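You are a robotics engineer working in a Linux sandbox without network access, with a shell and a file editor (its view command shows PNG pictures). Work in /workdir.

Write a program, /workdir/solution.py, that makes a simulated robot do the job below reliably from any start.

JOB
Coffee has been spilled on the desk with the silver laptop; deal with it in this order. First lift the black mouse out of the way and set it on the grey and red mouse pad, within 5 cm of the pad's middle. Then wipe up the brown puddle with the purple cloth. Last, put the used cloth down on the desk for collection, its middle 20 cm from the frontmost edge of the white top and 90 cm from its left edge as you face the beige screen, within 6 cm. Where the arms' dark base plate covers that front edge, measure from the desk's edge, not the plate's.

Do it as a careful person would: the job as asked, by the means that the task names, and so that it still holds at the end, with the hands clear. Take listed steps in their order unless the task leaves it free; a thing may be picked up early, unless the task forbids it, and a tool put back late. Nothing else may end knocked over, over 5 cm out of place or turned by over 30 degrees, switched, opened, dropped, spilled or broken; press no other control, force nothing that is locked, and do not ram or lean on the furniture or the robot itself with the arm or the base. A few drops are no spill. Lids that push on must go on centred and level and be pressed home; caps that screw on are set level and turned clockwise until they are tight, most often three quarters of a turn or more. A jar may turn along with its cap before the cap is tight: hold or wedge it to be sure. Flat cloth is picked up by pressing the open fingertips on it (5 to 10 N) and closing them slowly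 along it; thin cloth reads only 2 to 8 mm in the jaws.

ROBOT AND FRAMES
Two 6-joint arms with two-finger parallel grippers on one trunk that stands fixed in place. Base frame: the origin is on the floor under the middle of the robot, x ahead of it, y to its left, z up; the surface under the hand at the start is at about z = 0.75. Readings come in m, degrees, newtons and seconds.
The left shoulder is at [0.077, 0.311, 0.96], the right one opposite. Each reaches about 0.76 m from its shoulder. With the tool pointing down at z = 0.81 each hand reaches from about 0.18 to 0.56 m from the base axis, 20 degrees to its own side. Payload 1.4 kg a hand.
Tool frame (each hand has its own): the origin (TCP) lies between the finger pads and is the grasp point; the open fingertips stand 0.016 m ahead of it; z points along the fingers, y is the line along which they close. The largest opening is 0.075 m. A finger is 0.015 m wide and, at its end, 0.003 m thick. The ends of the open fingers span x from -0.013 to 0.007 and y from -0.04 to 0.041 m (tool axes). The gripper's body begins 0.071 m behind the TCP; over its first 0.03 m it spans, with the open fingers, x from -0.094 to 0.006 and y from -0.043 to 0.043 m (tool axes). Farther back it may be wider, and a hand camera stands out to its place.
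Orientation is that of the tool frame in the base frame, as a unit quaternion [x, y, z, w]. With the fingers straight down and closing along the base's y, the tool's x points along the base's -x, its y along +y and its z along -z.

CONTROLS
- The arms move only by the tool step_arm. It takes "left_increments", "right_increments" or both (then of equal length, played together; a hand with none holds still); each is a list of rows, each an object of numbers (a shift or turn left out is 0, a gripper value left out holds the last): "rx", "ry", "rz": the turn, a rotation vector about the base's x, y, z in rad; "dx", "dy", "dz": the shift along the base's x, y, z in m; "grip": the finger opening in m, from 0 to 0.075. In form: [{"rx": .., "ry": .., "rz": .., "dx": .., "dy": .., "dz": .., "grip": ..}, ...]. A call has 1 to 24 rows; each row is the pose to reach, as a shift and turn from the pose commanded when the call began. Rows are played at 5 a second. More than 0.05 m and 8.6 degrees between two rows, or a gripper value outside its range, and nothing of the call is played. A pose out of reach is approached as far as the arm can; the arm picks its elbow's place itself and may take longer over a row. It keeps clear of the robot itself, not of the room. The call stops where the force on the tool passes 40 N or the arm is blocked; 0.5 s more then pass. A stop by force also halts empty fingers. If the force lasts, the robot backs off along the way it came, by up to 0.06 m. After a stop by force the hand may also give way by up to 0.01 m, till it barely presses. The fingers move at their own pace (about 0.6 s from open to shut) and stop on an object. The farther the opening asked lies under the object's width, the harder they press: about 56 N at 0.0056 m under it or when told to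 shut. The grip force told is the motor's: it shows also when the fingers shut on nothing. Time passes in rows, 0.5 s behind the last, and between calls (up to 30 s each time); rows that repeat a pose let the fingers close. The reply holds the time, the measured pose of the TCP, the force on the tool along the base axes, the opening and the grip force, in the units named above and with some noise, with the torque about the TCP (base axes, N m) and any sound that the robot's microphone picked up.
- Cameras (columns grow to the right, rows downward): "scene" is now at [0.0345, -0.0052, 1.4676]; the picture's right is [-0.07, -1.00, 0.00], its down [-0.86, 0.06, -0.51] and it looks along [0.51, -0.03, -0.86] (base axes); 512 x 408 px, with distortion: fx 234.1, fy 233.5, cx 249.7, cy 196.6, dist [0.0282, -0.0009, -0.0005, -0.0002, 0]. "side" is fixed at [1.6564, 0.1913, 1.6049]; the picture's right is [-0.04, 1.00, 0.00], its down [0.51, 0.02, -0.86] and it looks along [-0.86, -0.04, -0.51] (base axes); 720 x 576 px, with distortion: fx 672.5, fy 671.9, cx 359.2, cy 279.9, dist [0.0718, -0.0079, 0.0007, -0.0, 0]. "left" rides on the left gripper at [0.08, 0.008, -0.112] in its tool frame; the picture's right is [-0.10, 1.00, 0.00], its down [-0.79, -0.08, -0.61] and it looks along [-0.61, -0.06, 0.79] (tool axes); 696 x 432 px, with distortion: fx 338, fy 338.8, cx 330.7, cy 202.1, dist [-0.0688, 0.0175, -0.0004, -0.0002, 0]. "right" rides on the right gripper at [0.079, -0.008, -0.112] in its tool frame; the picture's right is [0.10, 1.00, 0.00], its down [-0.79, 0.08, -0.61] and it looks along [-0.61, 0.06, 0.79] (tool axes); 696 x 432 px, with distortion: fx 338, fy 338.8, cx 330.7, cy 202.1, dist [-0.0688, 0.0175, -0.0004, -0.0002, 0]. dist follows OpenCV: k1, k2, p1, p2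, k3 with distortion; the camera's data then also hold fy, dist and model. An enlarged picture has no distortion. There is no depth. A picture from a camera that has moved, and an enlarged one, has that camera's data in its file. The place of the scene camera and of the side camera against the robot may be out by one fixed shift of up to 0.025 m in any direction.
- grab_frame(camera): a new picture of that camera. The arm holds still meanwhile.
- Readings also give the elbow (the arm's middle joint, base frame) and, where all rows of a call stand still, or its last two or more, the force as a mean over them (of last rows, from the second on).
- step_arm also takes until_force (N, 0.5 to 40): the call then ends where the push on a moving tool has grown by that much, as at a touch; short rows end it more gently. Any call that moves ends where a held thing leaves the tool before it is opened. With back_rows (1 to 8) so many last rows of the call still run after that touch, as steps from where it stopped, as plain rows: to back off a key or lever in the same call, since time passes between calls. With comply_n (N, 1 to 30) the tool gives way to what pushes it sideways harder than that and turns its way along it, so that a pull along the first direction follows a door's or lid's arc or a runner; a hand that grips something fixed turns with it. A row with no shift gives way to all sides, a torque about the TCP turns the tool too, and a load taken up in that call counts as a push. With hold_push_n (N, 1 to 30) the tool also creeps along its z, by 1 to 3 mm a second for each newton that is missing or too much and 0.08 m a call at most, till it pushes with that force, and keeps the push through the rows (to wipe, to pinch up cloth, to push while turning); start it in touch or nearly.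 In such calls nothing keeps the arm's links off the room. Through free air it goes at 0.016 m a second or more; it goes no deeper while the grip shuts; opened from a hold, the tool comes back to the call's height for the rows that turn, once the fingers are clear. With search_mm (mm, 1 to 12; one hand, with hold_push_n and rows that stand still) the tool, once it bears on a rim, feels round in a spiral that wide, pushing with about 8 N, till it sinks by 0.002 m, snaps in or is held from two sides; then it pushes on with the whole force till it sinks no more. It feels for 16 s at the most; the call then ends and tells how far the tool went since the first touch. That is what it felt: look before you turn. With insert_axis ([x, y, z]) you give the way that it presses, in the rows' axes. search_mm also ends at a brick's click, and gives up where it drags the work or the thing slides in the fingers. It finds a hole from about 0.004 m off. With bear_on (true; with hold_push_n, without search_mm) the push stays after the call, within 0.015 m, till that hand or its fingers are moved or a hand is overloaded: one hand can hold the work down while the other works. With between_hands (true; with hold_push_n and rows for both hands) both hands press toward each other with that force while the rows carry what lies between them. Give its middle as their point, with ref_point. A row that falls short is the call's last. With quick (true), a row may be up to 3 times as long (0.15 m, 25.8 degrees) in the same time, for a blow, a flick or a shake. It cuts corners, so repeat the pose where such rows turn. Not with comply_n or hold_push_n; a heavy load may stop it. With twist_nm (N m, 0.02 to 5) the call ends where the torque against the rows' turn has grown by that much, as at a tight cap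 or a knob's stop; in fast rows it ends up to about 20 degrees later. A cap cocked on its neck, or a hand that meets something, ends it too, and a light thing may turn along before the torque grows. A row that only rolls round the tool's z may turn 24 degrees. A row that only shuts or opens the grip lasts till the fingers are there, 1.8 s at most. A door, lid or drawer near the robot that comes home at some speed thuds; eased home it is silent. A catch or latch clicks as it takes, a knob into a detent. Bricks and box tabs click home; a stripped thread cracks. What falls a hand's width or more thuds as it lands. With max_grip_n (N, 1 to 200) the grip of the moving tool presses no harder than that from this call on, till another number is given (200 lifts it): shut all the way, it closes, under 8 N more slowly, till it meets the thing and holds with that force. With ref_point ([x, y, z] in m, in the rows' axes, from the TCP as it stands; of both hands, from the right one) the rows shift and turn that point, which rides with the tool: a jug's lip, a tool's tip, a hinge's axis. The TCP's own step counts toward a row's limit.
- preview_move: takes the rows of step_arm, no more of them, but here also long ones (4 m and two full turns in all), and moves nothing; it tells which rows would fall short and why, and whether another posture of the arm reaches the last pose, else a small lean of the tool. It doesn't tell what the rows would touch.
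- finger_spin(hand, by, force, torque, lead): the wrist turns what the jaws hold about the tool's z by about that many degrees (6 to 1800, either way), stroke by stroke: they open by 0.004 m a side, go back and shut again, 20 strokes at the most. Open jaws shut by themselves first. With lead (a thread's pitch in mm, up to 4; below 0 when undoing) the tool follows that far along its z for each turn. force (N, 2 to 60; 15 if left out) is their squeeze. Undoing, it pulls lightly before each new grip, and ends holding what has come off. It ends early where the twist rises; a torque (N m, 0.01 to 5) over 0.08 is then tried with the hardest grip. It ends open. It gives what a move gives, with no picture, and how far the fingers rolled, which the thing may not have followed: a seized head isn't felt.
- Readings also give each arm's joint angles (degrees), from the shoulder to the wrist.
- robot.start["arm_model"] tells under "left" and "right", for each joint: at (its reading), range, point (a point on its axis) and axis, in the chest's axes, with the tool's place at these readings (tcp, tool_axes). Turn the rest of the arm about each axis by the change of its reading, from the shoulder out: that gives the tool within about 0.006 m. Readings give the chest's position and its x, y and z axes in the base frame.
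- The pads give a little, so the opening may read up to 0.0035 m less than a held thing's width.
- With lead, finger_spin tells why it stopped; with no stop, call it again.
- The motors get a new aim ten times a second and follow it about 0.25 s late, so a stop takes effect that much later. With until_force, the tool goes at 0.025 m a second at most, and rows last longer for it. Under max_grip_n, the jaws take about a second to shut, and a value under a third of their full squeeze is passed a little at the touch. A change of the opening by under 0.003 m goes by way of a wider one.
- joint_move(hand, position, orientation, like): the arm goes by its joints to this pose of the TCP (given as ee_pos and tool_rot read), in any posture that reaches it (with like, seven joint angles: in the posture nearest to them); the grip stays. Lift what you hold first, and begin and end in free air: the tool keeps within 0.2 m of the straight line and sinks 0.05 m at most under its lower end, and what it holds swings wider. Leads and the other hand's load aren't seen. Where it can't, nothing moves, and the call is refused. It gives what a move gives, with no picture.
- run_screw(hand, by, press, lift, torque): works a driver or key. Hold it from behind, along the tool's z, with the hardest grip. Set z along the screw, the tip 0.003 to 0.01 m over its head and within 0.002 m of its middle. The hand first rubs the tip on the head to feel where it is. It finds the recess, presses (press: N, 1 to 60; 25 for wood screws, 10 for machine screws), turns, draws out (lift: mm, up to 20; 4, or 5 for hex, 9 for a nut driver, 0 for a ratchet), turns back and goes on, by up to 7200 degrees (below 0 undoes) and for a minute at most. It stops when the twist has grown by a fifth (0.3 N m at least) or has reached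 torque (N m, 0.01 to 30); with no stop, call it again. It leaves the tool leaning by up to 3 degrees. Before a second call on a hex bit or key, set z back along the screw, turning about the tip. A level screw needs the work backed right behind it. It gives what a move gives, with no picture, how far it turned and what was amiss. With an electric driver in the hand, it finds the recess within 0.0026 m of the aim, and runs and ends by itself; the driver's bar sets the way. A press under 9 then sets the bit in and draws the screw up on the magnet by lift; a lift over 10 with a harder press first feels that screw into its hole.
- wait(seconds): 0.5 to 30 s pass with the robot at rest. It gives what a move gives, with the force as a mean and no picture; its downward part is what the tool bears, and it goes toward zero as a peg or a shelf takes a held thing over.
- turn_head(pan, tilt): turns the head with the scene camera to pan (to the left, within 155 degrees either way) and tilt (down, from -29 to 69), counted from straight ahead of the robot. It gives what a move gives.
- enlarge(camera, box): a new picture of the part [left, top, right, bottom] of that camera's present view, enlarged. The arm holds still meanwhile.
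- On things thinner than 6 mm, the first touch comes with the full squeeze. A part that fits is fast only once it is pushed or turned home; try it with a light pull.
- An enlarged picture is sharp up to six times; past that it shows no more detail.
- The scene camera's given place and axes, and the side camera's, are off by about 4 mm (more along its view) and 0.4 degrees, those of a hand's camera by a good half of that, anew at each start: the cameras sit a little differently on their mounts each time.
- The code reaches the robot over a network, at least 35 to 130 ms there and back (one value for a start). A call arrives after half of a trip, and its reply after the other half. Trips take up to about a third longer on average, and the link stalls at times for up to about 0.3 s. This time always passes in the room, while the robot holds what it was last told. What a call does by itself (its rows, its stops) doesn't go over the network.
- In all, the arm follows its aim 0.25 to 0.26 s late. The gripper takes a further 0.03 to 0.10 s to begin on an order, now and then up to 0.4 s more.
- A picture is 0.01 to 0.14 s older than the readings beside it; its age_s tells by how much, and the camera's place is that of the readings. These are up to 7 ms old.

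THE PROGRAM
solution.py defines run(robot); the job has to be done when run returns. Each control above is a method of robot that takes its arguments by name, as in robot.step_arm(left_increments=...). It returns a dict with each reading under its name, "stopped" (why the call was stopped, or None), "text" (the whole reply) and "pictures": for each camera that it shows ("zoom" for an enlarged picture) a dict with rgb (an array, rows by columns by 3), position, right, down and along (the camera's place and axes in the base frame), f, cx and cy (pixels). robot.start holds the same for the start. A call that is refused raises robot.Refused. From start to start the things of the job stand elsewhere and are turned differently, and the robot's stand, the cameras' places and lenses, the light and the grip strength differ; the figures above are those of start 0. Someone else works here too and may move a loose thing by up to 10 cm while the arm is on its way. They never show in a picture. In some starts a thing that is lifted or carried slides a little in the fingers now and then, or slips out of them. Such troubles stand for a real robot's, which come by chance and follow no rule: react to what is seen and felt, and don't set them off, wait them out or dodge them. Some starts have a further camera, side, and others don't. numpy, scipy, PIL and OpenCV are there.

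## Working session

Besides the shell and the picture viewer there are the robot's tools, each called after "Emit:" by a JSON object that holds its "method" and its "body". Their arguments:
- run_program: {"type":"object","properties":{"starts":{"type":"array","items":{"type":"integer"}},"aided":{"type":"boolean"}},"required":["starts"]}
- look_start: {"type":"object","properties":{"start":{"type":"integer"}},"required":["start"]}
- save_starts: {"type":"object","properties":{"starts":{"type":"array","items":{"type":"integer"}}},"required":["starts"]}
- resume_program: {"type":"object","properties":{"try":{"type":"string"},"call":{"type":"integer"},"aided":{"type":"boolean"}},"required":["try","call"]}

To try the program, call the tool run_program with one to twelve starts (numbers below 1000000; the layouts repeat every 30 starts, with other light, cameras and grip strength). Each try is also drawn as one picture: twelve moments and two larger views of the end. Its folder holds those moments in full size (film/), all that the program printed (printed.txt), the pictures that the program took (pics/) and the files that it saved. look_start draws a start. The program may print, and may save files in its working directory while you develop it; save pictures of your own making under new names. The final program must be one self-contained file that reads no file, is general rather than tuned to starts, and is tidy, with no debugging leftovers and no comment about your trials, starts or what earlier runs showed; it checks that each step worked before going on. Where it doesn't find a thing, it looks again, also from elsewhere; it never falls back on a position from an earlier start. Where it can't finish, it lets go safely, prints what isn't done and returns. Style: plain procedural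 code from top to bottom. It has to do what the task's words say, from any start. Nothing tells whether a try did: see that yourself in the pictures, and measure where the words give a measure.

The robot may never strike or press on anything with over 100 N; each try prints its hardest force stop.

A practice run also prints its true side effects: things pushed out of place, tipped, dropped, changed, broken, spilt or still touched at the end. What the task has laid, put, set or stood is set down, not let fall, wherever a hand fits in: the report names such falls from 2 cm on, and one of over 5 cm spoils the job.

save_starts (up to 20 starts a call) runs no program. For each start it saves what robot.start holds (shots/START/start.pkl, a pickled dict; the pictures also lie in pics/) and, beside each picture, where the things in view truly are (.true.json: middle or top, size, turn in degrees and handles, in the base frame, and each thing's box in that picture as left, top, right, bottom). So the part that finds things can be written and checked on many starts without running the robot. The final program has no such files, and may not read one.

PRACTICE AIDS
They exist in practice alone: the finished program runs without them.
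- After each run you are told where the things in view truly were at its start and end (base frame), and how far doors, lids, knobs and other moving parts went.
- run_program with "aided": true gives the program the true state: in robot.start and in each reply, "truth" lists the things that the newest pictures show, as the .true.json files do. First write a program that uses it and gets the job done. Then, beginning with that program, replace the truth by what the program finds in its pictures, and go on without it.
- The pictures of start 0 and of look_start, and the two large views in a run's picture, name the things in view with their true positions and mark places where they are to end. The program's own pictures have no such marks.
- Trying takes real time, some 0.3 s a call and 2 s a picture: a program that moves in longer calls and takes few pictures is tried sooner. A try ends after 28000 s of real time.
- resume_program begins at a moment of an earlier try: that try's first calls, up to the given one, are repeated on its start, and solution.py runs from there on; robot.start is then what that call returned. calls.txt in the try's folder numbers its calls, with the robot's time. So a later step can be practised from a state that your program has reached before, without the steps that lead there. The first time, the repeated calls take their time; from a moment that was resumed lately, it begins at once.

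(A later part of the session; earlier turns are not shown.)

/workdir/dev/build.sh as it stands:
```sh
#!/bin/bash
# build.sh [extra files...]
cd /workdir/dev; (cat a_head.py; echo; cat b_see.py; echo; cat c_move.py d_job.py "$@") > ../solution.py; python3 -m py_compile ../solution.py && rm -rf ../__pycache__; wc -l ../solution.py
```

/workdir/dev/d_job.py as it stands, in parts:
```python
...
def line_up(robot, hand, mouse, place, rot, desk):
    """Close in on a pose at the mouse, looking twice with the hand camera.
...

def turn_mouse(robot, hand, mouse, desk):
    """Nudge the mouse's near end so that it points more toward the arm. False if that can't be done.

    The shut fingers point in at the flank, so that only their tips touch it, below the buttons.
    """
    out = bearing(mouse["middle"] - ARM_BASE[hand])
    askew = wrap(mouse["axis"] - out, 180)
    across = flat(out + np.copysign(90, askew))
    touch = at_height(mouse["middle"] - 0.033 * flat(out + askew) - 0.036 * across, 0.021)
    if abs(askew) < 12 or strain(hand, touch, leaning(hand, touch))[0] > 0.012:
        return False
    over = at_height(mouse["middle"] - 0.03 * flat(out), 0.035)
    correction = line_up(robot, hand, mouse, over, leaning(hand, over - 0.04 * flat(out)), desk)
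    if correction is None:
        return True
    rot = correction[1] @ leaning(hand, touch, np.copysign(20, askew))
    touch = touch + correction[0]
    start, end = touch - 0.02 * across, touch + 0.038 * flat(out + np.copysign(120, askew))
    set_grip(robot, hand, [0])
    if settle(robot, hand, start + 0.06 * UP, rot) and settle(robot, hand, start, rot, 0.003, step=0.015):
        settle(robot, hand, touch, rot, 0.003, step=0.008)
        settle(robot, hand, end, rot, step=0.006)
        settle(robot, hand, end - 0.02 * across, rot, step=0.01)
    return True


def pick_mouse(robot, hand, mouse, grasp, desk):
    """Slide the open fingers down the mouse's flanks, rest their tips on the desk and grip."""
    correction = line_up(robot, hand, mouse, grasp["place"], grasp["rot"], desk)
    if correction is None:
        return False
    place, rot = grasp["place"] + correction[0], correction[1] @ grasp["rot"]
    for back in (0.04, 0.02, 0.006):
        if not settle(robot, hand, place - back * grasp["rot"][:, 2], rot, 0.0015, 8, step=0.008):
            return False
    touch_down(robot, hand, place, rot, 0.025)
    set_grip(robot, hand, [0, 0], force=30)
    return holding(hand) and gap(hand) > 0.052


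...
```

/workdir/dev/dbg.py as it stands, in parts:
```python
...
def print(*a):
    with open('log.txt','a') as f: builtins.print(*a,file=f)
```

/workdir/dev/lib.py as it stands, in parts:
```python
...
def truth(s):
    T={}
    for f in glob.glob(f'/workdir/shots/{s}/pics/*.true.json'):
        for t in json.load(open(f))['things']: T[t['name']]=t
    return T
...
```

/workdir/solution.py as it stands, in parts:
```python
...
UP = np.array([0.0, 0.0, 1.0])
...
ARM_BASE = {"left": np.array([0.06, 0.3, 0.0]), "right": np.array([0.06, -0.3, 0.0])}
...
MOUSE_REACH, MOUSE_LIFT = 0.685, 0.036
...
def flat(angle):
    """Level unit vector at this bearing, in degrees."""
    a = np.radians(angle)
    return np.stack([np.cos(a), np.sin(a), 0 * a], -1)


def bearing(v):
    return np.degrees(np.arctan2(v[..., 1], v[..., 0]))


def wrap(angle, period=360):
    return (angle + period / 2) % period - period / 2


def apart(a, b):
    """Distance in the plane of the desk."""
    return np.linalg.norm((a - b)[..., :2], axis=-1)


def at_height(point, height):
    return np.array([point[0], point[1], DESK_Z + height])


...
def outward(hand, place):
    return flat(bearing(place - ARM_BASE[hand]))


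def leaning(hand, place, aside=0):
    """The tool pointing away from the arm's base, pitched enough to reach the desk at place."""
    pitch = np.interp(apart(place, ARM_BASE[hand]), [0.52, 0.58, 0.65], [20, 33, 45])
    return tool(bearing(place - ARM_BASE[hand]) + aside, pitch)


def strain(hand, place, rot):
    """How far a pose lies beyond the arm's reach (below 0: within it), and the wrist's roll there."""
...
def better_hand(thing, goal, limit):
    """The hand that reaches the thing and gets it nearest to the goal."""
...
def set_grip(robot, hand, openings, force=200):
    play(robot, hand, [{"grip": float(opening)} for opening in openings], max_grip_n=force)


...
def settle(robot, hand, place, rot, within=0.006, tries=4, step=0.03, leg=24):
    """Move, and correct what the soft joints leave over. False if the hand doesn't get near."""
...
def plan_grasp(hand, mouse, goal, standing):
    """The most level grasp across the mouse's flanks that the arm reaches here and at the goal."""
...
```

```bash
cd /workdir/dev; ./build.sh; ls ../shots ../runs | head -120; cat trace.py only_mouse.py ev.sh; cat lib.py | head -60
```

```text
1004 ../solution.py
../runs:
002_start4
003_start0
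004_start0
005_start1
005_start13
005_start4
005_start5
006_start0
006_start2
006_start5
006_start6
007_start30
007_start34
007_start35
007_start36
007_start37
007_start45
008_start40
008_start45
008_start47
009_start31
009_start38
009_start42
009_start48
009_start60
009_start64
010_start120
010_start44
010_start49
010_start67
010_start68
010_start70
010_start78
010_start90
011_start32
011_start33
011_start39
011_start41
011_start43
011_start46
011_start65
011_start66
011_start75
011_start77
011_start79
011_start94
012_start124
012_start125
012_start154
012_start69
012_start75
012_start78
012_start94
012_start95

../shots:
0
1
10
11
12
13
14
15
16
17
18
19
2
3
4
5
6
7
8
9


# ---- DEV TRACE
import functools as _ft, time as _tm
np.set_printoptions(precision=4,suppress=True,linewidth=220)
def _log(*a):
    with open('log.txt','a') as f: print(*a,file=f)
def _short(v):
    if isinstance(v,dict): return {k:_short(x) for k,x in v.items() if k not in('cells','rot')} if 'rgb' not in v else 'pic'
    if isinstance(v,np.ndarray): return v.round(4).tolist() if v.size<=6 else ('rot' if v.shape==(3,3) else f'{len(v)}pts@{v.mean(0).round(3).tolist() if len(v) else None}')
    if isinstance(v,(list,tuple)): return [_short(x) for x in v]
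    if isinstance(v,(float,np.floating)): return round(float(v),4)
    if isinstance(v,(str,int,bool,np.bool_,type(None))): return v
    return '.'
def _wrap(n,pre=False):
    f=globals()[n]
    def g(*a,**k):
        if pre: _log('>>',n,_short(a[1:]))
        t=_tm.process_time();r=f(*a,**k);_log('<<' if pre else '  =',n,_short(r),f'{_tm.process_time()-t:.1f}s');return r
    globals()[n]=g
for _n in [n for n in globals() if n.startswith('find_')]+['cloth_still_there','plan_grasp']: _wrap(_n)
for _n in 'turn_mouse pick_mouse carry_mouse pick_cloth lay_cloth rub touch_down press'.split(): _wrap(_n,True)
_aim=[None]
_move=move
def move(robot,hand,place,rot,*a,**k):
    _aim[0]=(place,rot);r=_move(robot,hand,place,rot,*a,**k);_aim[0]=None;return r
_play=play
def play(robot,hand,rows,**o):
    r=_play(robot,hand,rows,**o);p,R=pose(hand)
    extra=[l for l in now['text'].split('\n') if not any(l.startswith(k) for k in('time_s','left_','right_','chest','head','left joints','right joints'))]
    e='' if _aim[0] is None else f"e={((p-_aim[0][0])*1000).round(1)} lat={(p-_aim[0][0])@_aim[0][1][:,1]*1000:.1f} er={np.degrees(Rotation.from_matrix(R@_aim[0][1].T).magnitude()):.1f}"
    _log(f"    {now['time_s']} {hand[0]} n={len(rows)} p={p.round(3)} {e} tilt={np.degrees(np.arccos(-R[2,2])):.0f} F={now[hand+'_force']} gap={gap(hand)} gf={now[hand+'_finger_force']}",now['stopped'] or '',extra or '')
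    return r
import json as _js
_play2=play
def play(robot,hand,rows,**o):
    r=_play2(robot,hand,rows,**o)
    with open('arm.jsonl','a') as f: print(_js.dumps(dict(h=hand,n=len(rows),last=rows[-1],odd=bool(now['stopped'] or 'out of reach' in now['text']),p=now[hand+'_ee_pos'],r=now[hand+'_tool_rot'],q=now[hand+'_joint angles'],F=now[hand+'_force'],M=now[hand+'_moment'],gap=gap(hand),p0=robot.start[hand+'_ee_pos'],r0=robot.start[hand+'_tool_rot'],F0=robot.start[hand+'_force'])),file=f)
    return r

_fds=fit_dark_shape
def fit_dark_shape(*a):
    r=_fds(*a)
    if len(r[0])==4: _log('  = hand_fit',_short(r))
    return r
def wipe_up_coffee(robot, puddle, spot): return None

for d in runs/$1_*; do echo "$d mouse:$(grep -c '>> pick_mouse' $d/log.txt) nudge:$(grep -c '>> turn_mouse' $d/log.txt) cloth:$(grep -c '>> pick_cloth' $d/log.txt) rub:$(grep -c '>> rub' $d/log.txt) | $(grep -o "find_[a-z_]* None\|still_there False\|heard[^']*\|left the tool\|blocked\|out of reach" $d/log.txt | grep -v find_desk | sort | uniq -c | tr -s ' \n' ' ')"; done
import numpy as np, cv2, pickle, json, glob
from scipy.spatial.transform import Rotation as Rot
def load(s): return pickle.load(open(f'/workdir/shots/{s}/start.pkl','rb'))
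def truth(s):
    T={}
    for f in glob.glob(f'/workdir/shots/{s}/pics/*.true.json'):
        for t in json.load(open(f))['things']: T[t['name']]=t
    return T
def loadpic(f):
    p=json.load(open(f.replace('.png','.json')))
    for k in ('position','right','down','along'): p[k]=np.array(p[k])
    p['rgb']=cv2.imread(f)[:,:,::-1].copy()
    return p
def project(pic,P):
    d=np.asarray(P,float)-pic['position']
    z=d@pic['along']; zz=np.maximum(z,1e-3)
    x=d@pic['right']/zz; y=d@pic['down']/zz
    r2=x*x+y*y
    if pic.get('dist') is not None:
        k1,k2,p1,p2,k3=pic['dist']
        g=1+r2*(k1+r2*(k2+r2*k3))
        x,y=x*g+2*p1*x*y+p2*(r2+2*x*x), y*g+p1*(r2+2*y*y)+2*p2*x*y
    uv=np.stack([pic['f']*x+pic['cx'],pic.get('fy',pic['f'])*y+pic['cy']],-1)
    uv[(z<0.01)|(r2>6)]=-1e4
    return uv
def ortho(pic,x0,x1,y0,y1,res,z=0.75):
    xs=np.arange(x1,x0,-res); ys=np.arange(y1,y0,-res)
    X,Y=np.meshgrid(xs,ys,indexing='ij')
    uv=project(pic,np.stack([X,Y,np.full_like(X,z)],-1)).astype(np.float32)
    return cv2.remap(pic['rgb'],uv[...,0],uv[...,1],cv2.INTER_LINEAR),X,Y
```

```bash
cd /workdir/dev; cat > t19.py <<'E'
import sys; sys.path.insert(0,'/workdir'); sys.dont_write_bytecode=True
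from lib import truth
import solution as S, numpy as np
for s in range(20):
    T=truth(s)
    if s==0: print({k:{a:b for a,b in v.items() if a!='box'} for k,v in T.items()})
    m=[v for k,v in T.items() if 'mouse' in k and 'pad' not in k][0]; p=[v for k,v in T.items() if 'pad' in k][0]
    mm=np.array(m.get('middle',m.get('top')));pm=np.array(p.get('middle',p.get('top')))
    mouse=dict(middle=S.at_height(mm,0),axis=m.get('turn',m.get('turn_deg')))
    print(s,m)
E
python3 t19.py | head -8; grep -v '^    ' ../runs/012_start75/log.txt | cut -c1-220 | grep -v 'find_room\|hand_fit\|tilt\|rough\|find_pad' | head -70
```

```text
{'mouse': {'name': 'mouse', 'centre': [0.6, 0.266, 0.768], 'size': [0.063, 0.117, 0.036], 'yaw': 156.0, 'tilt': 0, 'foot_top_z': [0.75, 0.786]}, 'mouse pad': {'name': 'mouse pad', 'centre': [0.643, -0.054, 0.751], 'corners': [[0.749, -0.18, 0.752], [0.749, 0.072, 0.752], [0.538, 0.073, 0.752], [0.538, -0.18, 0.752]], 'top_z': 0.752, 'own_corners': [[0.538, 0.073, 0.752], [0.538, -0.18, 0.752], [0.749, -0.18, 0.752], [0.749, 0.072, 0.752]], 'lies_open': 1.0}, 'purple cloth': {'name': 'purple cloth', 'centre': [0.672, -0.333, 0.757], 'corners': [[0.778, -0.261, 0.752], [0.574, -0.248, 0.755], [0.562, -0.404, 0.761], [0.772, -0.418, 0.752]], 'top_z': 0.778, 'own_corners': [[0.772, -0.418, 0.752], [0.774, -0.413, 0.755], [0.773, -0.409, 0.759], [0.76, -0.418, 0.763]], 'lies_open': 0.26}, 'desk front strip': {'name': 'desk front strip', 'top': [0.296, 0.295, 0.75], 'size': [1.1, 0.25], 'yaw': -90.0}, 'USB stick': {'name': 'USB stick', 'centre': [0.5, 0.694, 0.754], 'size': [0.018, 0.008, 0.049], 'yaw': 0.0, 'tilt': 90, 'foot_top_z': [0.75, 0.758]}, 'right mouse button': {'name': 'right mouse button', 'centre': [0.574, 0.243, 0.773], 'moves': 'turns', 'axis':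 [0.91, -0.41, 0.0], 'pivot': [0.6, 0.266, 0.784], 'now': -0.0, 'shut_open': [0.0, 2.0]}, 'scroll wheel': {'name': 'scroll wheel', 'centre': [0.588, 0.238, 0.774], 'moves': 'turns', 'axis': [-0.91, 0.41, 0.0], 'pivot': [0.587, 0.238, 0.774], 'now': 0.0, 'shut_open': [0.0, 360.0]}, 'left mouse button': {'name': 'left mouse button', 'centre': [0.599, 0.232, 0.774], 'moves': 'turns', 'axis': [0.91, -0.41, 0.0], 'pivot': [0.6, 0.266, 0.784], 'now': -0.0, 'shut_open': [0.0, 2.0]}}
  = find_head_error [-0.0124, 0.0082, -0.0071, 0.0001, -0.0008, 0.0002] 0.0s
  = find_desk None 0.2s
  = find_standing_things 141pts@[0.786, 0.935, 0.75] 0.2s
  = find_desk {'axis': -0.0978, 'spot': [0.3594, 0.0232, 0.75], 'standing': '141pts@[0.786, 0.935, 0.75]'} 0.4s
  = find_mouse {'middle': [0.6148, 0.3551, 0.75], 'axis': -80.0192, 'score': 0.8681} 0.2s
  = plan_grasp None 0.0s
>> turn_mouse ['left', {'middle': [0.6148, 0.3551, 0.75], 'axis': -80.0192, 'score': 0.8681}, {'axis': -0.0978, 'spot': [0.3594, 0.0232, 0.75], 'standing': '141pts@[0.786, 0.935, 0.75]'}]
  = find_hand_shift [0.0064, 0.0073, 0.006] 0.1s
  = find_hand_shift [0.0058, 0.007, 0.003] 0.1s
<< turn_mouse True 0.3s
  = find_mouse {'middle': [0.6164, 0.3325, 0.75], 'axis': -82.755, 'score': 0.8681} 0.3s
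  = plan_grasp None 0.0s
>> turn_mouse ['left', {'middle': [0.6164, 0.3325, 0.75], 'axis': -82.755, 'score': 0.8681}, {'axis': -0.0978, 'spot': [0.3594, 0.0232, 0.75], 'standing': '141pts@[0.786, 0.935, 0.75]'}]
  = find_hand_shift [0.0069, 0.007, 0.0058] 0.1s
  = find_hand_shift [0.0063, 0.0056, 0.0032] 0.1s
<< turn_mouse True 0.3s
  = find_mouse {'middle': [0.6156, 0.3106, 0.75], 'axis': -85.5636, 'score': 0.8611} 0.2s
  = plan_grasp None 0.0s
>> turn_mouse ['left', {'middle': [0.6156, 0.3106, 0.75], 'axis': -85.5636, 'score': 0.8611}, {'axis': -0.0978, 'spot': [0.3594, 0.0232, 0.75], 'standing': '141pts@[0.786, 0.935, 0.75]'}]
  = find_hand_shift [0.006, 0.0055, 0.004] 0.1s
  = find_hand_shift [0.006, 0.0045, 0.0025] 0.0s
<< turn_mouse True 0.2s
  = find_mouse {'middle': [0.6144, 0.2939, 0.75], 'axis': -86.0299, 'score': 0.8611} 0.2s
  = plan_grasp {'place': [0.6138, 0.3029, 0.773], 'pitch': 30.0, 'along': -0.009} 0.0s
>> pick_mouse ['left', {'middle': [0.6144, 0.2939, 0.75], 'axis': -86.0299, 'score': 0.8611}, {'place': [0.6138, 0.3029, 0.773], 'pitch': 30.0, 'along': -0.009}, {'axis': -0.0978, 'spot': [0.3594, 0.0232, 0.75], 'standin
  = find_hand_shift [0.0025, 0.0063, 0.0012] 0.1s
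  = find_hand_shift [0.0021, 0.0049, 0.0025] 0.1s
>> touch_down ['left', [0.6117, 0.2979, 0.7706], 'rot', 0.025]
<< touch_down None 0.0s
<< pick_mouse True 0.3s
>> carry_mouse ['left', {'place': [0.6138, 0.3029, 0.773], 'pitch': 30.0, 'along': -0.009}, [0.6543, -0.004, 0.75]]
<< carry_mouse None 0.0s
>> touch_down ['left', [0.5995, 0.0237, 0.7826], 'rot', 0.06]
<< touch_down None 0.0s
  = find_mouse {'middle': [0.613, 0.0135, 0.75], 'axis': -28.2799, 'score': 0.7153} 0.2s
  = plan_grasp {'place': [0.605, 0.0177, 0.768], 'pitch': 45.0, 'along': -0.009} 0.0s
>> pick_mouse ['left', {'middle': [0.613, 0.0135, 0.75], 'axis': -28.2799, 'score': 0.7153}, {'place': [0.605, 0.0177, 0.768], 'pitch': 45.0, 'along': -0.009}, {'axis': -0.0978, 'spot': [0.3594, 0.0232, 0.75], 'standing'
  = find_hand_shift [-0.0003, -0.0034, 0.0086] 0.1s
  = find_hand_shift [0.0027, -0.0076, 0.0052] 0.0s
>> touch_down ['left', [0.6023, 0.0253, 0.7628], 'rot', 0.025]
<< touch_down None 0.0s
<< pick_mouse True 0.3s
>> carry_mouse ['left', {'place': [0.605, 0.0177, 0.768], 'pitch': 45.0, 'along': -0.009}, [0.654, -0.004, 0.75]]
<< carry_mouse None 0.0s
>> touch_down ['left', [0.6456, -0.0002, 0.7717], 'rot', 0.06]
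<< touch_down None 0.0s
  = find_mouse {'middle': [0.6571, -0.0091, 0.75], 'axis': -27.1875, 'score': 0.7083} 0.2s
  = find_mouse {'middle': [0.6625, -0.0099, 0.75], 'axis': -25.7938, 'score': 0.7222} 0.2s
  = find_puddle 1177pts@[0.477, 0.181, 0.75] 0.1sTraceback (most recent call last):
  File "/workdir/dev/t19.py", line 9, in <module>
    mouse=dict(middle=S.at_height(mm,0),axis=m.get('turn',m.get('turn_deg')))
                      ~~~~~~~~~~~^^^^^^
  File "/workdir/solution.py", line 65, in at_height
    return np.array([point[0], point[1], DESK_Z + height])
                     ~~~~~^^^
IndexError: too many indices for array: array is 0-dimensional, but 1 were indexed
```

```bash
cd /workdir/dev; cat > t19.py <<'E'
import sys; sys.path.insert(0,'/workdir'); sys.dont_write_bytecode=True
from lib import truth
import solution as S, numpy as np
from solution import *
for s in range(20):
    T=truth(s)
    mm=at_height(T['mouse']['centre'],0);pm=at_height(T['mouse pad']['centre'],0)
    mouse=dict(middle=mm,axis=wrap(T['mouse']['yaw']+90))
    hand=better_hand(mm,pm,MOUSE_REACH)
    g=plan_grasp(hand,mouse,pm,[])
    out=bearing(mm-ARM_BASE[hand]); ask=wrap(mouse['axis']-out,180)
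    across = flat(out + np.copysign(90, ask))
    touch = at_height(mm - 0.033 * flat(out + ask) - 0.036 * across, 0.021)
    push=flat(out+ask+np.copysign(90,ask))
    t2=at_height(mm - 0.04 * flat(out + ask) - 0.036 * push, 0.021)
    print(s,hand,mm[:2],'d=%.3f'%apart(mm,ARM_BASE[hand]),'pad d=%.3f'%apart(pm,ARM_BASE[hand]),'askew %.0f'%ask,None if g is None else (g['pitch'],g['along'],round(np.degrees(np.arcsin(g['rot'][2,1])))), 'strain %.3f %.3f %.3f'%(strain(hand,touch,leaning(hand,touch))[0],strain(hand,t2,leaning(hand,t2))[0],strain(hand,t2-0.02*push,leaning(hand,t2))[0]))
E
python3 t19.py; python3 - <<'E'
import sys; sys.path.insert(0,'/workdir'); sys.dont_write_bytecode=True
from solution import *
print('     ',' '.join('%7d'%a for a in range(-90,91,15)))
for d in np.arange(0.46,0.70,0.02):
    r=[]
    for a in range(-90,91,15):
        mm=at_height(ARM_BASE['left']+d*flat(0),0)
        g=plan_grasp('left',dict(middle=mm,axis=a),np.array([0.64,-0.03,0.75]),[])
        r.append('   -   ' if g is None else '%2d/%2d/%d'%(g['pitch'],-g['along']*1000,abs(round(np.degrees(np.arcsin(g['rot'][2,1]))))))
    print('%.2f '%d,' '.join(r))
E
```

```text
0 left [0.6   0.266] d=0.541 pad d=0.682 askew 70 (np.float64(45.0), np.float64(-0.026), 0) strain -0.040 -0.037 -0.018
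1 left [0.554 0.248] d=0.497 pad d=0.709 askew -73 (np.float64(45.0), np.float64(-0.026), 0) strain -0.069 -0.041 -0.021
2 left [0.656 0.222] d=0.601 pad d=0.640 askew -55 (np.float64(45.0), np.float64(-0.009), 0) strain -0.034 -0.026 -0.009
3 left [0.651 0.13 ] d=0.615 pad d=0.640 askew 6 (np.float64(40.0), np.float64(-0.009), 0) strain -0.034 -0.035 -0.032
4 left [0.693 0.055] d=0.679 pad d=0.670 askew -39 None strain -0.006 0.011 0.025
5 left [0.69  0.159] d=0.646 pad d=0.669 askew 61 None strain -0.018 -0.002 0.016
6 left [0.62  0.422] d=0.573 pad d=0.657 askew 67 (np.float64(45.0), np.float64(-0.009), -2) strain -0.037 -0.032 -0.013
7 left [0.677 0.354] d=0.619 pad d=0.682 askew 45 (np.float64(45.0), np.float64(-0.026), 0) strain -0.030 -0.023 -0.007
8 left [0.707 0.368] d=0.651 pad d=0.614 askew 17 (np.float64(45.0), np.float64(-0.009), 0) strain -0.022 -0.021 -0.013
9 left [0.694 0.22 ] d=0.639 pad d=0.614 askew -9 (np.float64(40.0), np.float64(-0.009), 0) strain -0.027 -0.027 -0.022
10 left [0.534 0.309] d=0.474 pad d=0.639 askew 84 (np.float64(40.0), np.float64(-0.009), 0) strain -0.085 -0.054 -0.034
11 left [0.543 0.339] d=0.485 pad d=0.613 askew -57 (np.float64(35.0), np.float64(-0.009), 0) strain -0.090 -0.066 -0.048
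12 left [0.64  0.196] d=0.589 pad d=0.669 askew -39 (np.float64(45.0), np.float64(-0.009), 0) strain -0.037 -0.035 -0.020
13 left [0.468 0.28 ] d=0.408 pad d=0.614 askew 4 (np.float64(35.0), np.float64(-0.009), 0) strain -0.184 -0.188 -0.184
14 left [0.493 0.281] d=0.433 pad d=0.640 askew 56 (np.float64(40.0), np.float64(-0.009), 0) strain -0.142 -0.117 -0.100
15 left [0.609 0.351] d=0.551 pad d=0.657 askew -87 (np.float64(30.0), np.float64(-0.009), 8) strain -0.038 -0.033 -0.013
16 left [0.662 0.322] d=0.602 pad d=0.682 askew -48 (np.float64(45.0), np.float64(-0.026), 0) strain -0.034 -0.028 -0.011
17 left [0.598 0.233] d=0.542 pad d=0.640 askew 82 (np.float64(40.0), np.float64(0.0), -4) strain -0.039 -0.036 -0.016
18 left [0.642 0.283] d=0.582 pad d=0.640 askew 59 (np.float64(45.0), np.float64(-0.009), 0) strain -0.037 -0.031 -0.013
19 left [0.638 0.324] d=0.578 pad d=0.682 askew 66 (np.float64(45.0), np.float64(-0.026), -2) strain -0.037 -0.030 -0.011
          -90     -75     -60     -45     -30     -15       0      15      30      45      60      75      90
0.46  45/ 0/0 45/ 9/0 45/ 9/0 45/ 9/0 45/ 9/0 45/ 9/0 45/ 9/0 45/ 9/0 45/ 9/0 45/ 9/0 45/ 9/0 45/ 9/0 45/ 0/0
0.48  40/26/2 45/ 9/0 45/ 9/0 45/ 9/0 45/ 9/0 45/ 9/0 45/ 9/0 45/ 9/0 45/ 9/0 45/ 9/0 45/ 9/0 45/ 9/0 40/26/2
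0.50  40/26/0 45/ 9/0 45/ 9/0 45/ 9/0 45/ 9/0 45/ 9/0 45/ 9/0 45/ 9/0 45/ 9/0 45/ 9/0 45/ 9/0 45/ 9/0 40/26/0
0.52  40/26/6 45/ 9/0 45/ 9/0 45/ 9/0 45/ 9/0 45/ 9/0 45/ 9/0 45/ 9/0 45/ 9/0 45/ 9/0 45/ 9/0 45/ 9/0 40/26/6
0.54  35/18/8 45/ 9/0 45/ 9/0 45/ 9/0 45/ 9/0 45/ 9/0 45/ 9/0 45/ 9/0 45/ 9/0 45/ 9/0 45/ 9/0 45/ 9/0 35/18/8
0.56     -    45/ 9/4 45/ 9/0 45/ 9/0 45/ 9/0 45/ 9/0 45/ 9/0 45/ 9/0 45/ 9/0 45/ 9/0 45/ 9/0 45/ 9/4    -   
0.58     -       -    45/ 9/0 45/ 9/0 45/ 9/0 45/ 9/0 45/ 9/0 45/ 9/0 45/ 9/0 45/ 9/0 45/ 9/0    -       -   
0.60     -       -    45/ 9/4 45/ 9/0 45/ 9/0 45/ 9/0 45/ 9/0 45/ 9/0 45/ 9/0 45/ 9/0 45/ 9/4    -       -   
0.62     -       -    45/26/8 45/ 9/0 45/ 9/0 45/ 9/0 45/ 9/0 45/ 9/0 45/ 9/0 45/ 9/0 45/26/8    -       -   
0.64     -       -       -    45/26/2 45/ 9/0 45/ 9/0 45/ 9/0 45/ 9/0 45/ 9/0 45/26/2    -       -       -   
0.66     -       -       -       -    45/26/0 45/ 9/0 45/ 9/0 45/ 9/0 45/26/0    -       -       -       -   
0.68     -       -       -       -       -    45/26/0 45/26/0 45/26/0    -       -       -       -       -   
```

```bash
cd /workdir; for d in runs/012_start{94,124,154,95,125} runs/011_start65; do echo $d; grep -E '>> (turn|pick)_mouse' $d/log.txt | cut -c1-95; done
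```

```text
runs/012_start94
>> turn_mouse ['left', {'middle': [0.7004, 0.0546, 0.75], 'axis': 120.5583, 'score': 0.7708}, {
>> pick_mouse ['left', {'middle': [0.6914, 0.038, 0.75], 'axis': 140.7779, 'score': 0.7986}, {'
runs/012_start124
>> turn_mouse ['left', {'middle': [0.6923, 0.0556, 0.75], 'axis': 119.8079, 'score': 0.8611}, {
>> pick_mouse ['left', {'middle': [0.682, 0.0391, 0.75], 'axis': 143.2732, 'score': 0.9097}, {'
runs/012_start154
>> turn_mouse ['left', {'middle': [0.6962, 0.0537, 0.75], 'axis': 118.9426, 'score': 0.8403}, {
>> pick_mouse ['left', {'middle': [0.6866, 0.0352, 0.75], 'axis': 136.7701, 'score': 0.8264}, {
runs/012_start95
>> turn_mouse ['left', {'middle': [0.6873, 0.1586, 0.75], 'axis': 47.8622, 'score': 0.9306}, {'
>> pick_mouse ['left', {'middle': [0.6902, 0.1795, 0.75], 'axis': 37.4242, 'score': 0.9375}, {'
runs/012_start125
>> turn_mouse ['left', {'middle': [0.685, 0.1575, 0.75], 'axis': 47.9663, 'score': 0.9722}, {'a
>> pick_mouse ['left', {'middle': [0.6851, 0.1767, 0.75], 'axis': 35.8946, 'score': 0.9792}, {'
runs/011_start65
>> turn_mouse ['left', {'middle': [0.6921, 0.1598, 0.75], 'axis': 47.7283, 'score': 0.9167}]
>> pick_mouse ['left', {'middle': [0.6951, 0.1814, 0.75], 'axis': 34.7356, 'score': 0.9097}, {'
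```

```bash
cd /workdir/dev; python3 - <<'E'
s=open('d_job.py').read()
a=s.index('def turn_mouse'); b=s.index('def pick_mouse')
new='''def turn_mouse(robot, hand, mouse, desk):
    """Nudge one end of the mouse so that it points more toward the arm. False if that can't be done.

    The near end is pushed sideways or, where the mouse lies crosswise, the far end outward.
    The shut fingers point in at the flank, so that only their tips touch it, below the buttons.
    """
    out = bearing(mouse["middle"] - ARM_BASE[hand])
    askew = wrap(mouse["axis"] - out, 180)
    side = np.sign(askew)
    lever, toward, push, aside = (0.035, -10, -25, -10) if abs(askew) > 66 else (-0.033, 90, 120, 20)
    inward = flat(out + side * toward)
    touch = at_height(mouse["middle"] + lever * flat(out + askew) - 0.036 * inward, 0.021)
    if abs(askew) < 12 or strain(hand, touch, leaning(hand, touch))[0] > 0.012:
        return False
    over = at_height(mouse["middle"] - 0.03 * flat(out), 0.035)
    correction = line_up(robot, hand, mouse, over, leaning(hand, over - 0.04 * flat(out)), desk)
    if correction is None:
        return True
    rot = correction[1] @ leaning(hand, touch, side * aside)
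    touch = touch + correction[0]
    start, end = touch - 0.025 * inward, touch + 0.038 * flat(out + side * push)
    set_grip(robot, hand, [0])
    if settle(robot, hand, start + 0.06 * UP, rot) and settle(robot, hand, start, rot, 0.003, step=0.015):
        settle(robot, hand, touch, rot, 0.003, step=0.008)
        settle(robot, hand, end, rot, step=0.006)
        settle(robot, hand, end - 0.02 * inward, rot, step=0.01)
    return True


'''
open('d_job.py','w').write(s[:a]+new+s[b:])
E
cat > force_nudge.py <<'E'

_pg=plan_grasp;_first=[True]
def plan_grasp(*a):
    if _first[0]:
        _first[0]=False;return None
    return _pg(*a)
E
./build.sh trace.py only_mouse.py force_nudge.py; python3 - <<'E'
import sys; sys.path.insert(0,'/workdir'); sys.dont_write_bytecode=True
import os; os.chdir('/tmp')
from solution import *
for d in np.arange(0.54,0.70,0.02):
  for askew in (68,88):
    mm=at_height(ARM_BASE['left']+d*flat(0),0)
    touch=at_height(mm+0.035*flat(askew)-0.036*flat(-10),0.021)
    rot=leaning('left',touch,-10); end=touch+0.038*flat(-25)
    print(round(d,2),askew,np.degrees(np.arccos(-rot[2,2])).round(),strain('left',touch,rot)[0].round(3),strain('left',end,rot)[0].round(3))
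E
```

```text
1060 ../solution.py
0.54 68 20.0 -0.041 -0.008
0.54 88 20.0 -0.053 -0.02
0.56 68 24.0 -0.039 -0.006
0.56 88 22.0 -0.04 -0.007
0.58 68 28.0 -0.037 -0.003
0.58 88 26.0 -0.038 -0.005
0.6 68 33.0 -0.034 -0.001
0.6 88 30.0 -0.036 -0.003
0.62 68 36.0 -0.028 0.005
0.62 88 34.0 -0.032 0.001
0.64 68 40.0 -0.021 0.012
0.64 88 38.0 -0.025 0.008
0.66 68 43.0 -0.014 0.019
0.66 88 41.0 -0.018 0.015
0.68 68 45.0 -0.001 0.032
0.68 88 44.0 -0.011 0.022
```

```bash
cd /workdir/dev; sed -i 's/start, end = touch - 0.025 \* inward/start, end = touch - 0.03 * inward/' d_job.py; ./build.sh trace.py only_mouse.py force_nudge.py
```

```text
1060 ../solution.py
```

Emit:
{"method": "run_program", "body": {"starts": [105,135,107,100,61,150,155,184]}}

```text
start 105: the program ran to its end; ended at 81 s after 67 calls; force stops 0; side effects: none; picture: runs/013_start105/film.png
truly, at the start (base frame, m): mouse middle [0.609, 0.351, 0.768], turned -172.0 degrees; mouse pad middle [0.643, -0.004, 0.751], its own corners [[0.538, 0.123, 0.752], [0.538, -0.13, 0.752], [0.749, -0.13, 0.752], [0.749, 0.122, 0.752]], 100% lying open; purple cloth middle [0.672, -0.283, 0.757], its own corners [[0.772, -0.368, 0.752], [0.774, -0.363, 0.755], [0.773, -0.359, 0.759], [0.76, -0.368, 0.763]], 26% lying open; desk front strip top [0.296, 0.345, 0.75], turned -90.0 degrees; USB stick middle [0.5, 0.744, 0.754], turned 0.0 degrees; right mouse button middle [0.599, 0.318, 0.773], turned to -0.0 degrees (shut 0.0, open 2.0); scroll wheel middle [0.613, 0.32, 0.774], turned to 0.0 degrees (shut 0.0, open 360.0); left mouse button middle [0.626, 0.321, 0.774], turned to -0.0 degrees (shut 0.0, open 2.0); surface cleaner bottle trigger middle [0.691, 0.771, 0.93], turned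 to -0.0 degrees (shut 0.0, open 20.0)
truly, at the end (base frame, m): mouse middle [0.641, -0.008, 0.77], turned -115.0 degrees; mouse pad middle [0.643, -0.004, 0.751], its own corners [[0.538, 0.123, 0.752], [0.538, -0.13, 0.752], [0.749, -0.13, 0.752], [0.749, 0.122, 0.752]], 100% lying open; purple cloth middle [0.672, -0.283, 0.757], its own corners [[0.772, -0.368, 0.752], [0.774, -0.363, 0.755], [0.773, -0.359, 0.759], [0.76, -0.368, 0.763]], 26% lying open; desk front strip top [0.296, 0.345, 0.75], turned -90.0 degrees
truly, parts that move: right mouse button turns from 0 (shut) to 2 (open) degrees: -0 at the start, -0 to 0.1 on the way, -0 at the end; scroll wheel turns from 0 (shut) to 360 (open) degrees: 0 at the start, 0 to 0 on the way, 0 at the end; left mouse button turns from 0 (shut) to 2 (open) degrees: -0 at the start, -0 to -0 on the way, -0 at the end; surface cleaner bottle trigger turns from 0 (shut) to 20 (open) degrees: -0 at the start, -0 to -0 on the way, -0 at the end; laptop lid turns from 0 (shut) to 130 (open) degrees: -0 at the start, -0 to -0 on the way, -0 at the end
Not done: the coffee is not all wiped up, and the cloth may not be at the collection spot.

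start 135: the program ran to its end; ended at 80 s after 64 calls; force stops 0; side effects: none; picture: runs/013_start135/film.png
truly, at the start (base frame, m): mouse middle [0.609, 0.351, 0.768], turned -172.0 degrees; mouse pad middle [0.643, -0.003, 0.751], its own corners [[0.538, 0.123, 0.752], [0.538, -0.13, 0.752], [0.749, -0.13, 0.752], [0.749, 0.123, 0.752]], 100% lying open; purple cloth middle [0.672, -0.283, 0.757], its own corners [[0.772, -0.368, 0.752], [0.774, -0.362, 0.755], [0.773, -0.359, 0.759], [0.76, -0.368, 0.763]], 26% lying open; desk front strip top [0.296, 0.345, 0.75], turned -90.0 degrees; USB stick middle [0.5, 0.745, 0.754], turned 0.0 degrees
truly, at the end (base frame, m): mouse middle [0.648, -0.011, 0.77], turned -115.0 degrees; mouse pad middle [0.643, -0.004, 0.751], its own corners [[0.538, 0.123, 0.752], [0.538, -0.13, 0.752], [0.749, -0.13, 0.752], [0.749, 0.123, 0.752]], 100% lying open; purple cloth middle [0.672, -0.283, 0.757], its own corners [[0.772, -0.368, 0.752], [0.774, -0.362, 0.755], [0.773, -0.359, 0.759], [0.76, -0.368, 0.763]], 26% lying open; desk front strip top [0.296, 0.345, 0.75], turned -90.0 degrees
truly, parts that move: right mouse button turns from 0 (shut) to 2 (open) degrees: -0 at the start, -0 to -0 on the way, -0 at the end; scroll wheel turns from 0 (shut) to 360 (open) degrees: 0 at the start, 0 to 0 on the way, 0 at the end; left mouse button turns from 0 (shut) to 2 (open) degrees: -0 at the start, -0 to -0 on the way, -0 at the end; laptop lid turns from 0 (shut) to 130 (open) degrees: -0 at the start, -0 to -0 on the way, -0 at the end; surface cleaner bottle trigger turns from 0 (shut) to 20 (open) degrees: -0 at the start, -0 to -0 on the way, -0 at the end
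Not done: the coffee is not all wiped up, and the cloth may not be at the collection spot.

start 107: the program ran to its end; ended at 88 s after 72 calls; force stops 0; side effects: none; picture: runs/013_start107/film.png
truly, at the start (base frame, m): mouse middle [0.598, 0.233, 0.768], turned -15.0 degrees; mouse pad middle [0.593, -0.054, 0.751], its own corners [[0.488, 0.073, 0.752], [0.488, -0.18, 0.752], [0.699, -0.18, 0.752], [0.699, 0.072, 0.752]], 100% lying open; purple cloth middle [0.622, -0.333, 0.757], its own corners [[0.722, -0.418, 0.752], [0.724, -0.413, 0.755], [0.723, -0.409, 0.759], [0.71, -0.418, 0.763]], 26% lying open; desk front strip top [0.246, 0.295, 0.75], turned -90.0 degrees; USB stick middle [0.45, 0.694, 0.754], turned 0.0 degrees; surface cleaner bottle trigger middle [0.641, 0.721, 0.93], turned to -0.0 degrees (shut 0.0, open 20.0); surface cleaner bottle middle [0.63, 0.75, 0.862], turned 110.0 degrees; left mouse button middle [0.593, 0.267, 0.774], turned to -0.0 degrees (shut 0.0, open 2.0); scroll wheel middle [0.606, 0.263, 0.774], turned to 0.0 degrees (shut 0.0, open 360.0); right mouse button middle [0.62, 0.26, 0.773], turned to -0.0 degrees (shut 0.0, open 2.0)
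truly, at the end (base frame, m): mouse middle [0.597, -0.054, 0.77], turned -123.0 degrees; mouse pad middle [0.593, -0.054, 0.751], its own corners [[0.488, 0.073, 0.752], [0.488, -0.18, 0.752], [0.699, -0.18, 0.752], [0.699, 0.072, 0.752]], 100% lying open; purple cloth middle [0.622, -0.333, 0.757], its own corners [[0.722, -0.418, 0.752], [0.724, -0.413, 0.755], [0.723, -0.409, 0.759], [0.71, -0.418, 0.763]], 26% lying open; desk front strip top [0.246, 0.295, 0.75], turned -90.0 degrees; USB stick middle [0.45, 0.694, 0.754], turned 0.0 degrees
truly, parts that move: surface cleaner bottle trigger turns from 0 (shut) to 20 (open) degrees: -0 at the start, -0 to -0 on the way, -0 at the end; left mouse button turns from 0 (shut) to 2 (open) degrees: -0 at the start, -0 to -0 on the way, -0 at the end; scroll wheel turns from 0 (shut) to 360 (open) degrees: 0 at the start, 0 to 0 on the way, -0 at the end; right mouse button turns from 0 (shut) to 2 (open) degrees: -0 at the start, -0 to -0 on the way, -0 at the end; laptop lid turns from 0 (shut) to 130 (open) degrees: -0 at the start, -0 to -0 on the way, -0 at the end
Not done: the coffee is not all wiped up, and the cloth may not be at the collection spot.

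start 100: the program ran to its end; ended at 79 s after 68 calls; force stops 0; side effects: none; picture: runs/013_start100/film.png
truly, at the start (base frame, m): mouse middle [0.534, 0.309, 0.768], turned 175.0 degrees; mouse pad middle [0.593, -0.053, 0.751], its own corners [[0.488, 0.073, 0.752], [0.488, -0.18, 0.752], [0.699, -0.18, 0.752], [0.699, 0.073, 0.752]], 100% lying open; purple cloth middle [0.622, -0.333, 0.757], its own corners [[0.722, -0.418, 0.752], [0.724, -0.412, 0.755], [0.723, -0.409, 0.759], [0.71, -0.418, 0.763]], 26% lying open; desk front strip top [0.246, 0.295, 0.75], turned -90.0 degrees; USB stick middle [0.45, 0.695, 0.754], turned 0.0 degrees; right mouse button middle [0.516, 0.279, 0.773], turned to -0.0 degrees (shut 0.0, open 2.0); scroll wheel middle [0.531, 0.278, 0.774], turned to 0.0 degrees (shut 0.0, open 360.0); surface cleaner bottle trigger middle [0.64, 0.721, 0.93], turned to -0.0 degrees (shut 0.0, open 20.0); left mouse button middle [0.544, 0.276, 0.774], turned to -0.0 degrees (shut 0.0, open 2.0); surface cleaner bottle middle [0.63, 0.75, 0.862], turned 110.0 degrees
truly, at the end (base frame, m): mouse middle [0.604, -0.057, 0.772], turned 56.0 degrees; mouse pad middle [0.593, -0.054, 0.751], its own corners [[0.488, 0.073, 0.752], [0.488, -0.18, 0.752], [0.699, -0.18, 0.752], [0.699, 0.073, 0.752]], 100% lying open; purple cloth middle [0.622, -0.333, 0.757], its own corners [[0.722, -0.418, 0.752], [0.724, -0.412, 0.755], [0.723, -0.409, 0.759], [0.71, -0.418, 0.763]], 26% lying open; desk front strip top [0.246, 0.295, 0.75], turned -90.0 degrees; USB stick middle [0.45, 0.695, 0.754], turned 0.0 degrees
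truly, parts that move: right mouse button turns from 0 (shut) to 2 (open) degrees: -0 at the start, -0 to -0 on the way, -0 at the end; scroll wheel turns from 0 (shut) to 360 (open) degrees: 0 at the start, 0 to 0 on the way, 0 at the end; surface cleaner bottle trigger turns from 0 (shut) to 20 (open) degrees: -0 at the start, -0 to -0 on the way, -0 at the end; left mouse button turns from 0 (shut) to 2 (open) degrees: -0 at the start, -0 to -0 on the way, -0 at the end; laptop lid turns from 0 (shut) to 130 (open) degrees: -0 at the start, -0 to -0 on the way, -0 at the end
Not done: the coffee is not all wiped up, and the cloth may not be at the collection spot.

start 61: the program ran to its end; ended at 79 s after 62 calls; force stops 0; side effects: none; picture: runs/013_start61/film.png
truly, at the start (base frame, m): mouse middle [0.554, 0.248, 0.768], turned -169.0 degrees; mouse pad middle [0.643, -0.104, 0.751], its own corners [[0.538, 0.023, 0.752], [0.538, -0.23, 0.752], [0.749, -0.23, 0.752], [0.749, 0.022, 0.752]], 100% lying open; purple cloth middle [0.672, -0.383, 0.757], its own corners [[0.772, -0.468, 0.752], [0.774, -0.463, 0.755], [0.773, -0.459, 0.759], [0.76, -0.468, 0.763]], 26% lying open; desk front strip top [0.296, 0.245, 0.75], turned -90.0 degrees; USB stick middle [0.5, 0.644, 0.754], turned 0.0 degrees; right mouse button middle [0.545, 0.214, 0.773], turned to -0.0 degrees (shut 0.0, open 2.0); scroll wheel middle [0.56, 0.217, 0.774], turned to 0.0 degrees (shut 0.0, open 360.0); left mouse button middle [0.573, 0.219, 0.774], turned to -0.0 degrees (shut 0.0, open 2.0)
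truly, at the end (base frame, m): mouse middle [0.637, -0.094, 0.77], turned -128.0 degrees; mouse pad middle [0.643, -0.104, 0.751], its own corners [[0.538, 0.023, 0.752], [0.538, -0.23, 0.752], [0.749, -0.23, 0.752], [0.749, 0.022, 0.752]], 100% lying open; purple cloth middle [0.672, -0.383, 0.757], its own corners [[0.772, -0.468, 0.752], [0.774, -0.463, 0.755], [0.773, -0.459, 0.759], [0.76, -0.468, 0.763]], 26% lying open; desk front strip top [0.296, 0.245, 0.75], turned -90.0 degrees; USB stick middle [0.5, 0.644, 0.754], turned 0.0 degrees
truly, parts that move: right mouse button turns from 0 (shut) to 2 (open) degrees: -0 at the start, -0 to -0 on the way, -0 at the end; scroll wheel turns from 0 (shut) to 360 (open) degrees: 0 at the start, 0 to 0 on the way, 0 at the end; left mouse button turns from 0 (shut) to 2 (open) degrees: -0 at the start, -0 to -0 on the way, -0 at the end; laptop lid turns from 0 (shut) to 130 (open) degrees: -0 at the start, -0 to -0 on the way, -0 at the end; surface cleaner bottle trigger turns from 0 (shut) to 20 (open) degrees: -0 at the start, -0 to -0 on the way, -0 at the end
Not done: the coffee is not all wiped up, and the cloth may not be at the collection spot.

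start 150: the program ran to its end; ended at 80 s after 67 calls; force stops 0; side effects: none; picture: runs/013_start150/film.png
truly, at the start (base frame, m): mouse middle [0.6, 0.266, 0.768], turned 156.0 degrees; mouse pad middle [0.643, -0.054, 0.751], its own corners [[0.538, 0.073, 0.752], [0.538, -0.18, 0.752], [0.749, -0.18, 0.752], [0.749, 0.072, 0.752]], 100% lying open; purple cloth middle [0.672, -0.333, 0.757], its own corners [[0.772, -0.418, 0.752], [0.774, -0.413, 0.755], [0.773, -0.409, 0.759], [0.76, -0.418, 0.763]], 26% lying open; desk front strip top [0.296, 0.295, 0.75], turned -90.0 degrees; USB stick middle [0.5, 0.694, 0.754], turned 0.0 degrees; right mouse button middle [0.574, 0.243, 0.773], turned to -0.0 degrees (shut 0.0, open 2.0)
truly, at the end (base frame, m): mouse middle [0.648, -0.054, 0.773], turned 60.0 degrees; mouse pad middle [0.643, -0.054, 0.751], its own corners [[0.538, 0.073, 0.752], [0.538, -0.18, 0.752], [0.749, -0.18, 0.752], [0.749, 0.072, 0.752]], 100% lying open; purple cloth middle [0.672, -0.333, 0.757], its own corners [[0.772, -0.418, 0.752], [0.774, -0.413, 0.755], [0.773, -0.409, 0.759], [0.76, -0.418, 0.763]], 26% lying open; desk front strip top [0.296, 0.295, 0.75], turned -90.0 degrees
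truly, parts that move: right mouse button turns from 0 (shut) to 2 (open) degrees: -0 at the start, -0 to -0 on the way, -0 at the end; scroll wheel turns from 0 (shut) to 360 (open) degrees: 0 at the start, 0 to 0 on the way, -0 at the end; left mouse button turns from 0 (shut) to 2 (open) degrees: -0 at the start, -0 to -0 on the way, -0 at the end; laptop lid turns from 0 (shut) to 130 (open) degrees: -0 at the start, -0 to -0 on the way, -0 at the end; surface cleaner bottle trigger turns from 0 (shut) to 20 (open) degrees: -0 at the start, -0 to -0 on the way, -0 at the end
Not done: the coffee is not all wiped up, and the cloth may not be at the collection spot.

start 155: the program ran to its end; ended at 113 s after 93 calls; force stops 0; side effects: none; picture: runs/013_start155/film.png
truly, at the start (base frame, m): mouse middle [0.69, 0.159, 0.768], turned -42.0 degrees; mouse pad middle [0.593, -0.104, 0.751], its own corners [[0.488, 0.023, 0.752], [0.488, -0.23, 0.752], [0.699, -0.23, 0.752], [0.699, 0.022, 0.752]], 100% lying open; purple cloth middle [0.622, -0.383, 0.757], its own corners [[0.722, -0.468, 0.752], [0.724, -0.463, 0.755], [0.723, -0.459, 0.759], [0.71, -0.468, 0.763]], 26% lying open; desk front strip top [0.246, 0.245, 0.75], turned -90.0 degrees; USB stick middle [0.45, 0.644, 0.754], turned 0.0 degrees; surface cleaner bottle trigger middle [0.641, 0.671, 0.93], turned to -0.0 degrees (shut 0.0, open 20.0); surface cleaner bottle middle [0.63, 0.7, 0.862], turned 110.0 degrees
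truly, at the end (base frame, m): mouse middle [0.597, -0.101, 0.77], turned -127.0 degrees; mouse pad middle [0.593, -0.104, 0.751], its own corners [[0.488, 0.023, 0.752], [0.488, -0.23, 0.752], [0.699, -0.23, 0.752], [0.699, 0.022, 0.752]], 100% lying open; purple cloth middle [0.622, -0.383, 0.757], its own corners [[0.722, -0.468, 0.752], [0.724, -0.463, 0.755], [0.723, -0.459, 0.759], [0.71, -0.468, 0.763]], 26% lying open; desk front strip top [0.246, 0.245, 0.75], turned -90.0 degrees; USB stick middle [0.45, 0.644, 0.754], turned 0.0 degrees
truly, parts that move: surface cleaner bottle trigger turns from 0 (shut) to 20 (open) degrees: -0 at the start, -0 to -0 on the way, -0 at the end; left mouse button turns from 0 (shut) to 2 (open) degrees: -0 at the start, -0 to -0 on the way, -0 at the end; scroll wheel turns from 0 (shut) to 360 (open) degrees: 0 at the start, 0 to 0 on the way, 0 at the end; right mouse button turns from 0 (shut) to 2 (open) degrees: -0 at the start, -0 to -0 on the way, -0 at the end; laptop lid turns from 0 (shut) to 130 (open) degrees: -0 at the start, -0 to -0 on the way, -0 at the end
Not done: the coffee is not all wiped up, and the cloth may not be at the collection spot.

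start 184: the program ran to its end; ended at 69 s after 56 calls; force stops 0; side effects: none; picture: runs/013_start184/film.png
truly, at the start (base frame, m): mouse middle [0.693, 0.055, 0.768], turned 30.0 degrees; mouse pad middle [0.594, -0.104, 0.751], its own corners [[0.609, 0.06, 0.752], [0.43, -0.119, 0.752], [0.579, -0.267, 0.752], [0.757, -0.089, 0.752]], 100% lying open; purple cloth middle [0.416, -0.322, 0.757], its own corners [[0.427, -0.453, 0.752], [0.432, -0.45, 0.755], [0.434, -0.447, 0.759], [0.419, -0.444, 0.763]], 26% lying open; desk front strip top [0.595, 0.388, 0.75], turned -135.0 degrees; pen cup middle [0.683, -0.451, 0.8], turned -135.0 degrees
truly, at the end (base frame, m): mouse middle [0.6, -0.105, 0.77], turned 52.0 degrees; mouse pad middle [0.594, -0.104, 0.751], its own corners [[0.609, 0.06, 0.752], [0.43, -0.119, 0.752], [0.579, -0.267, 0.752], [0.757, -0.089, 0.752]], 100% lying open; purple cloth middle [0.416, -0.322, 0.757], its own corners [[0.427, -0.453, 0.752], [0.432, -0.45, 0.755], [0.434, -0.447, 0.759], [0.419, -0.444, 0.763]], 26% lying open; desk front strip top [0.595, 0.388, 0.75], turned -135.0 degrees
truly, parts that move: left mouse button turns from 0 (shut) to 2 (open) degrees: -0 at the start, -0 to -0 on the way, -0 at the end; scroll wheel turns from 0 (shut) to 360 (open) degrees: -0 at the start, -0 to -0 on the way, 0 at the end; right mouse button turns from 0 (shut) to 2 (open) degrees: -0 at the start, -0 to -0 on the way, -0 at the end; laptop lid turns from 0 (shut) to 130 (open) degrees: -0 at the start, -0 to -0 on the way, -0 at the end
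Not done: the coffee is not all wiped up, and the cloth may not be at the collection spot.
```

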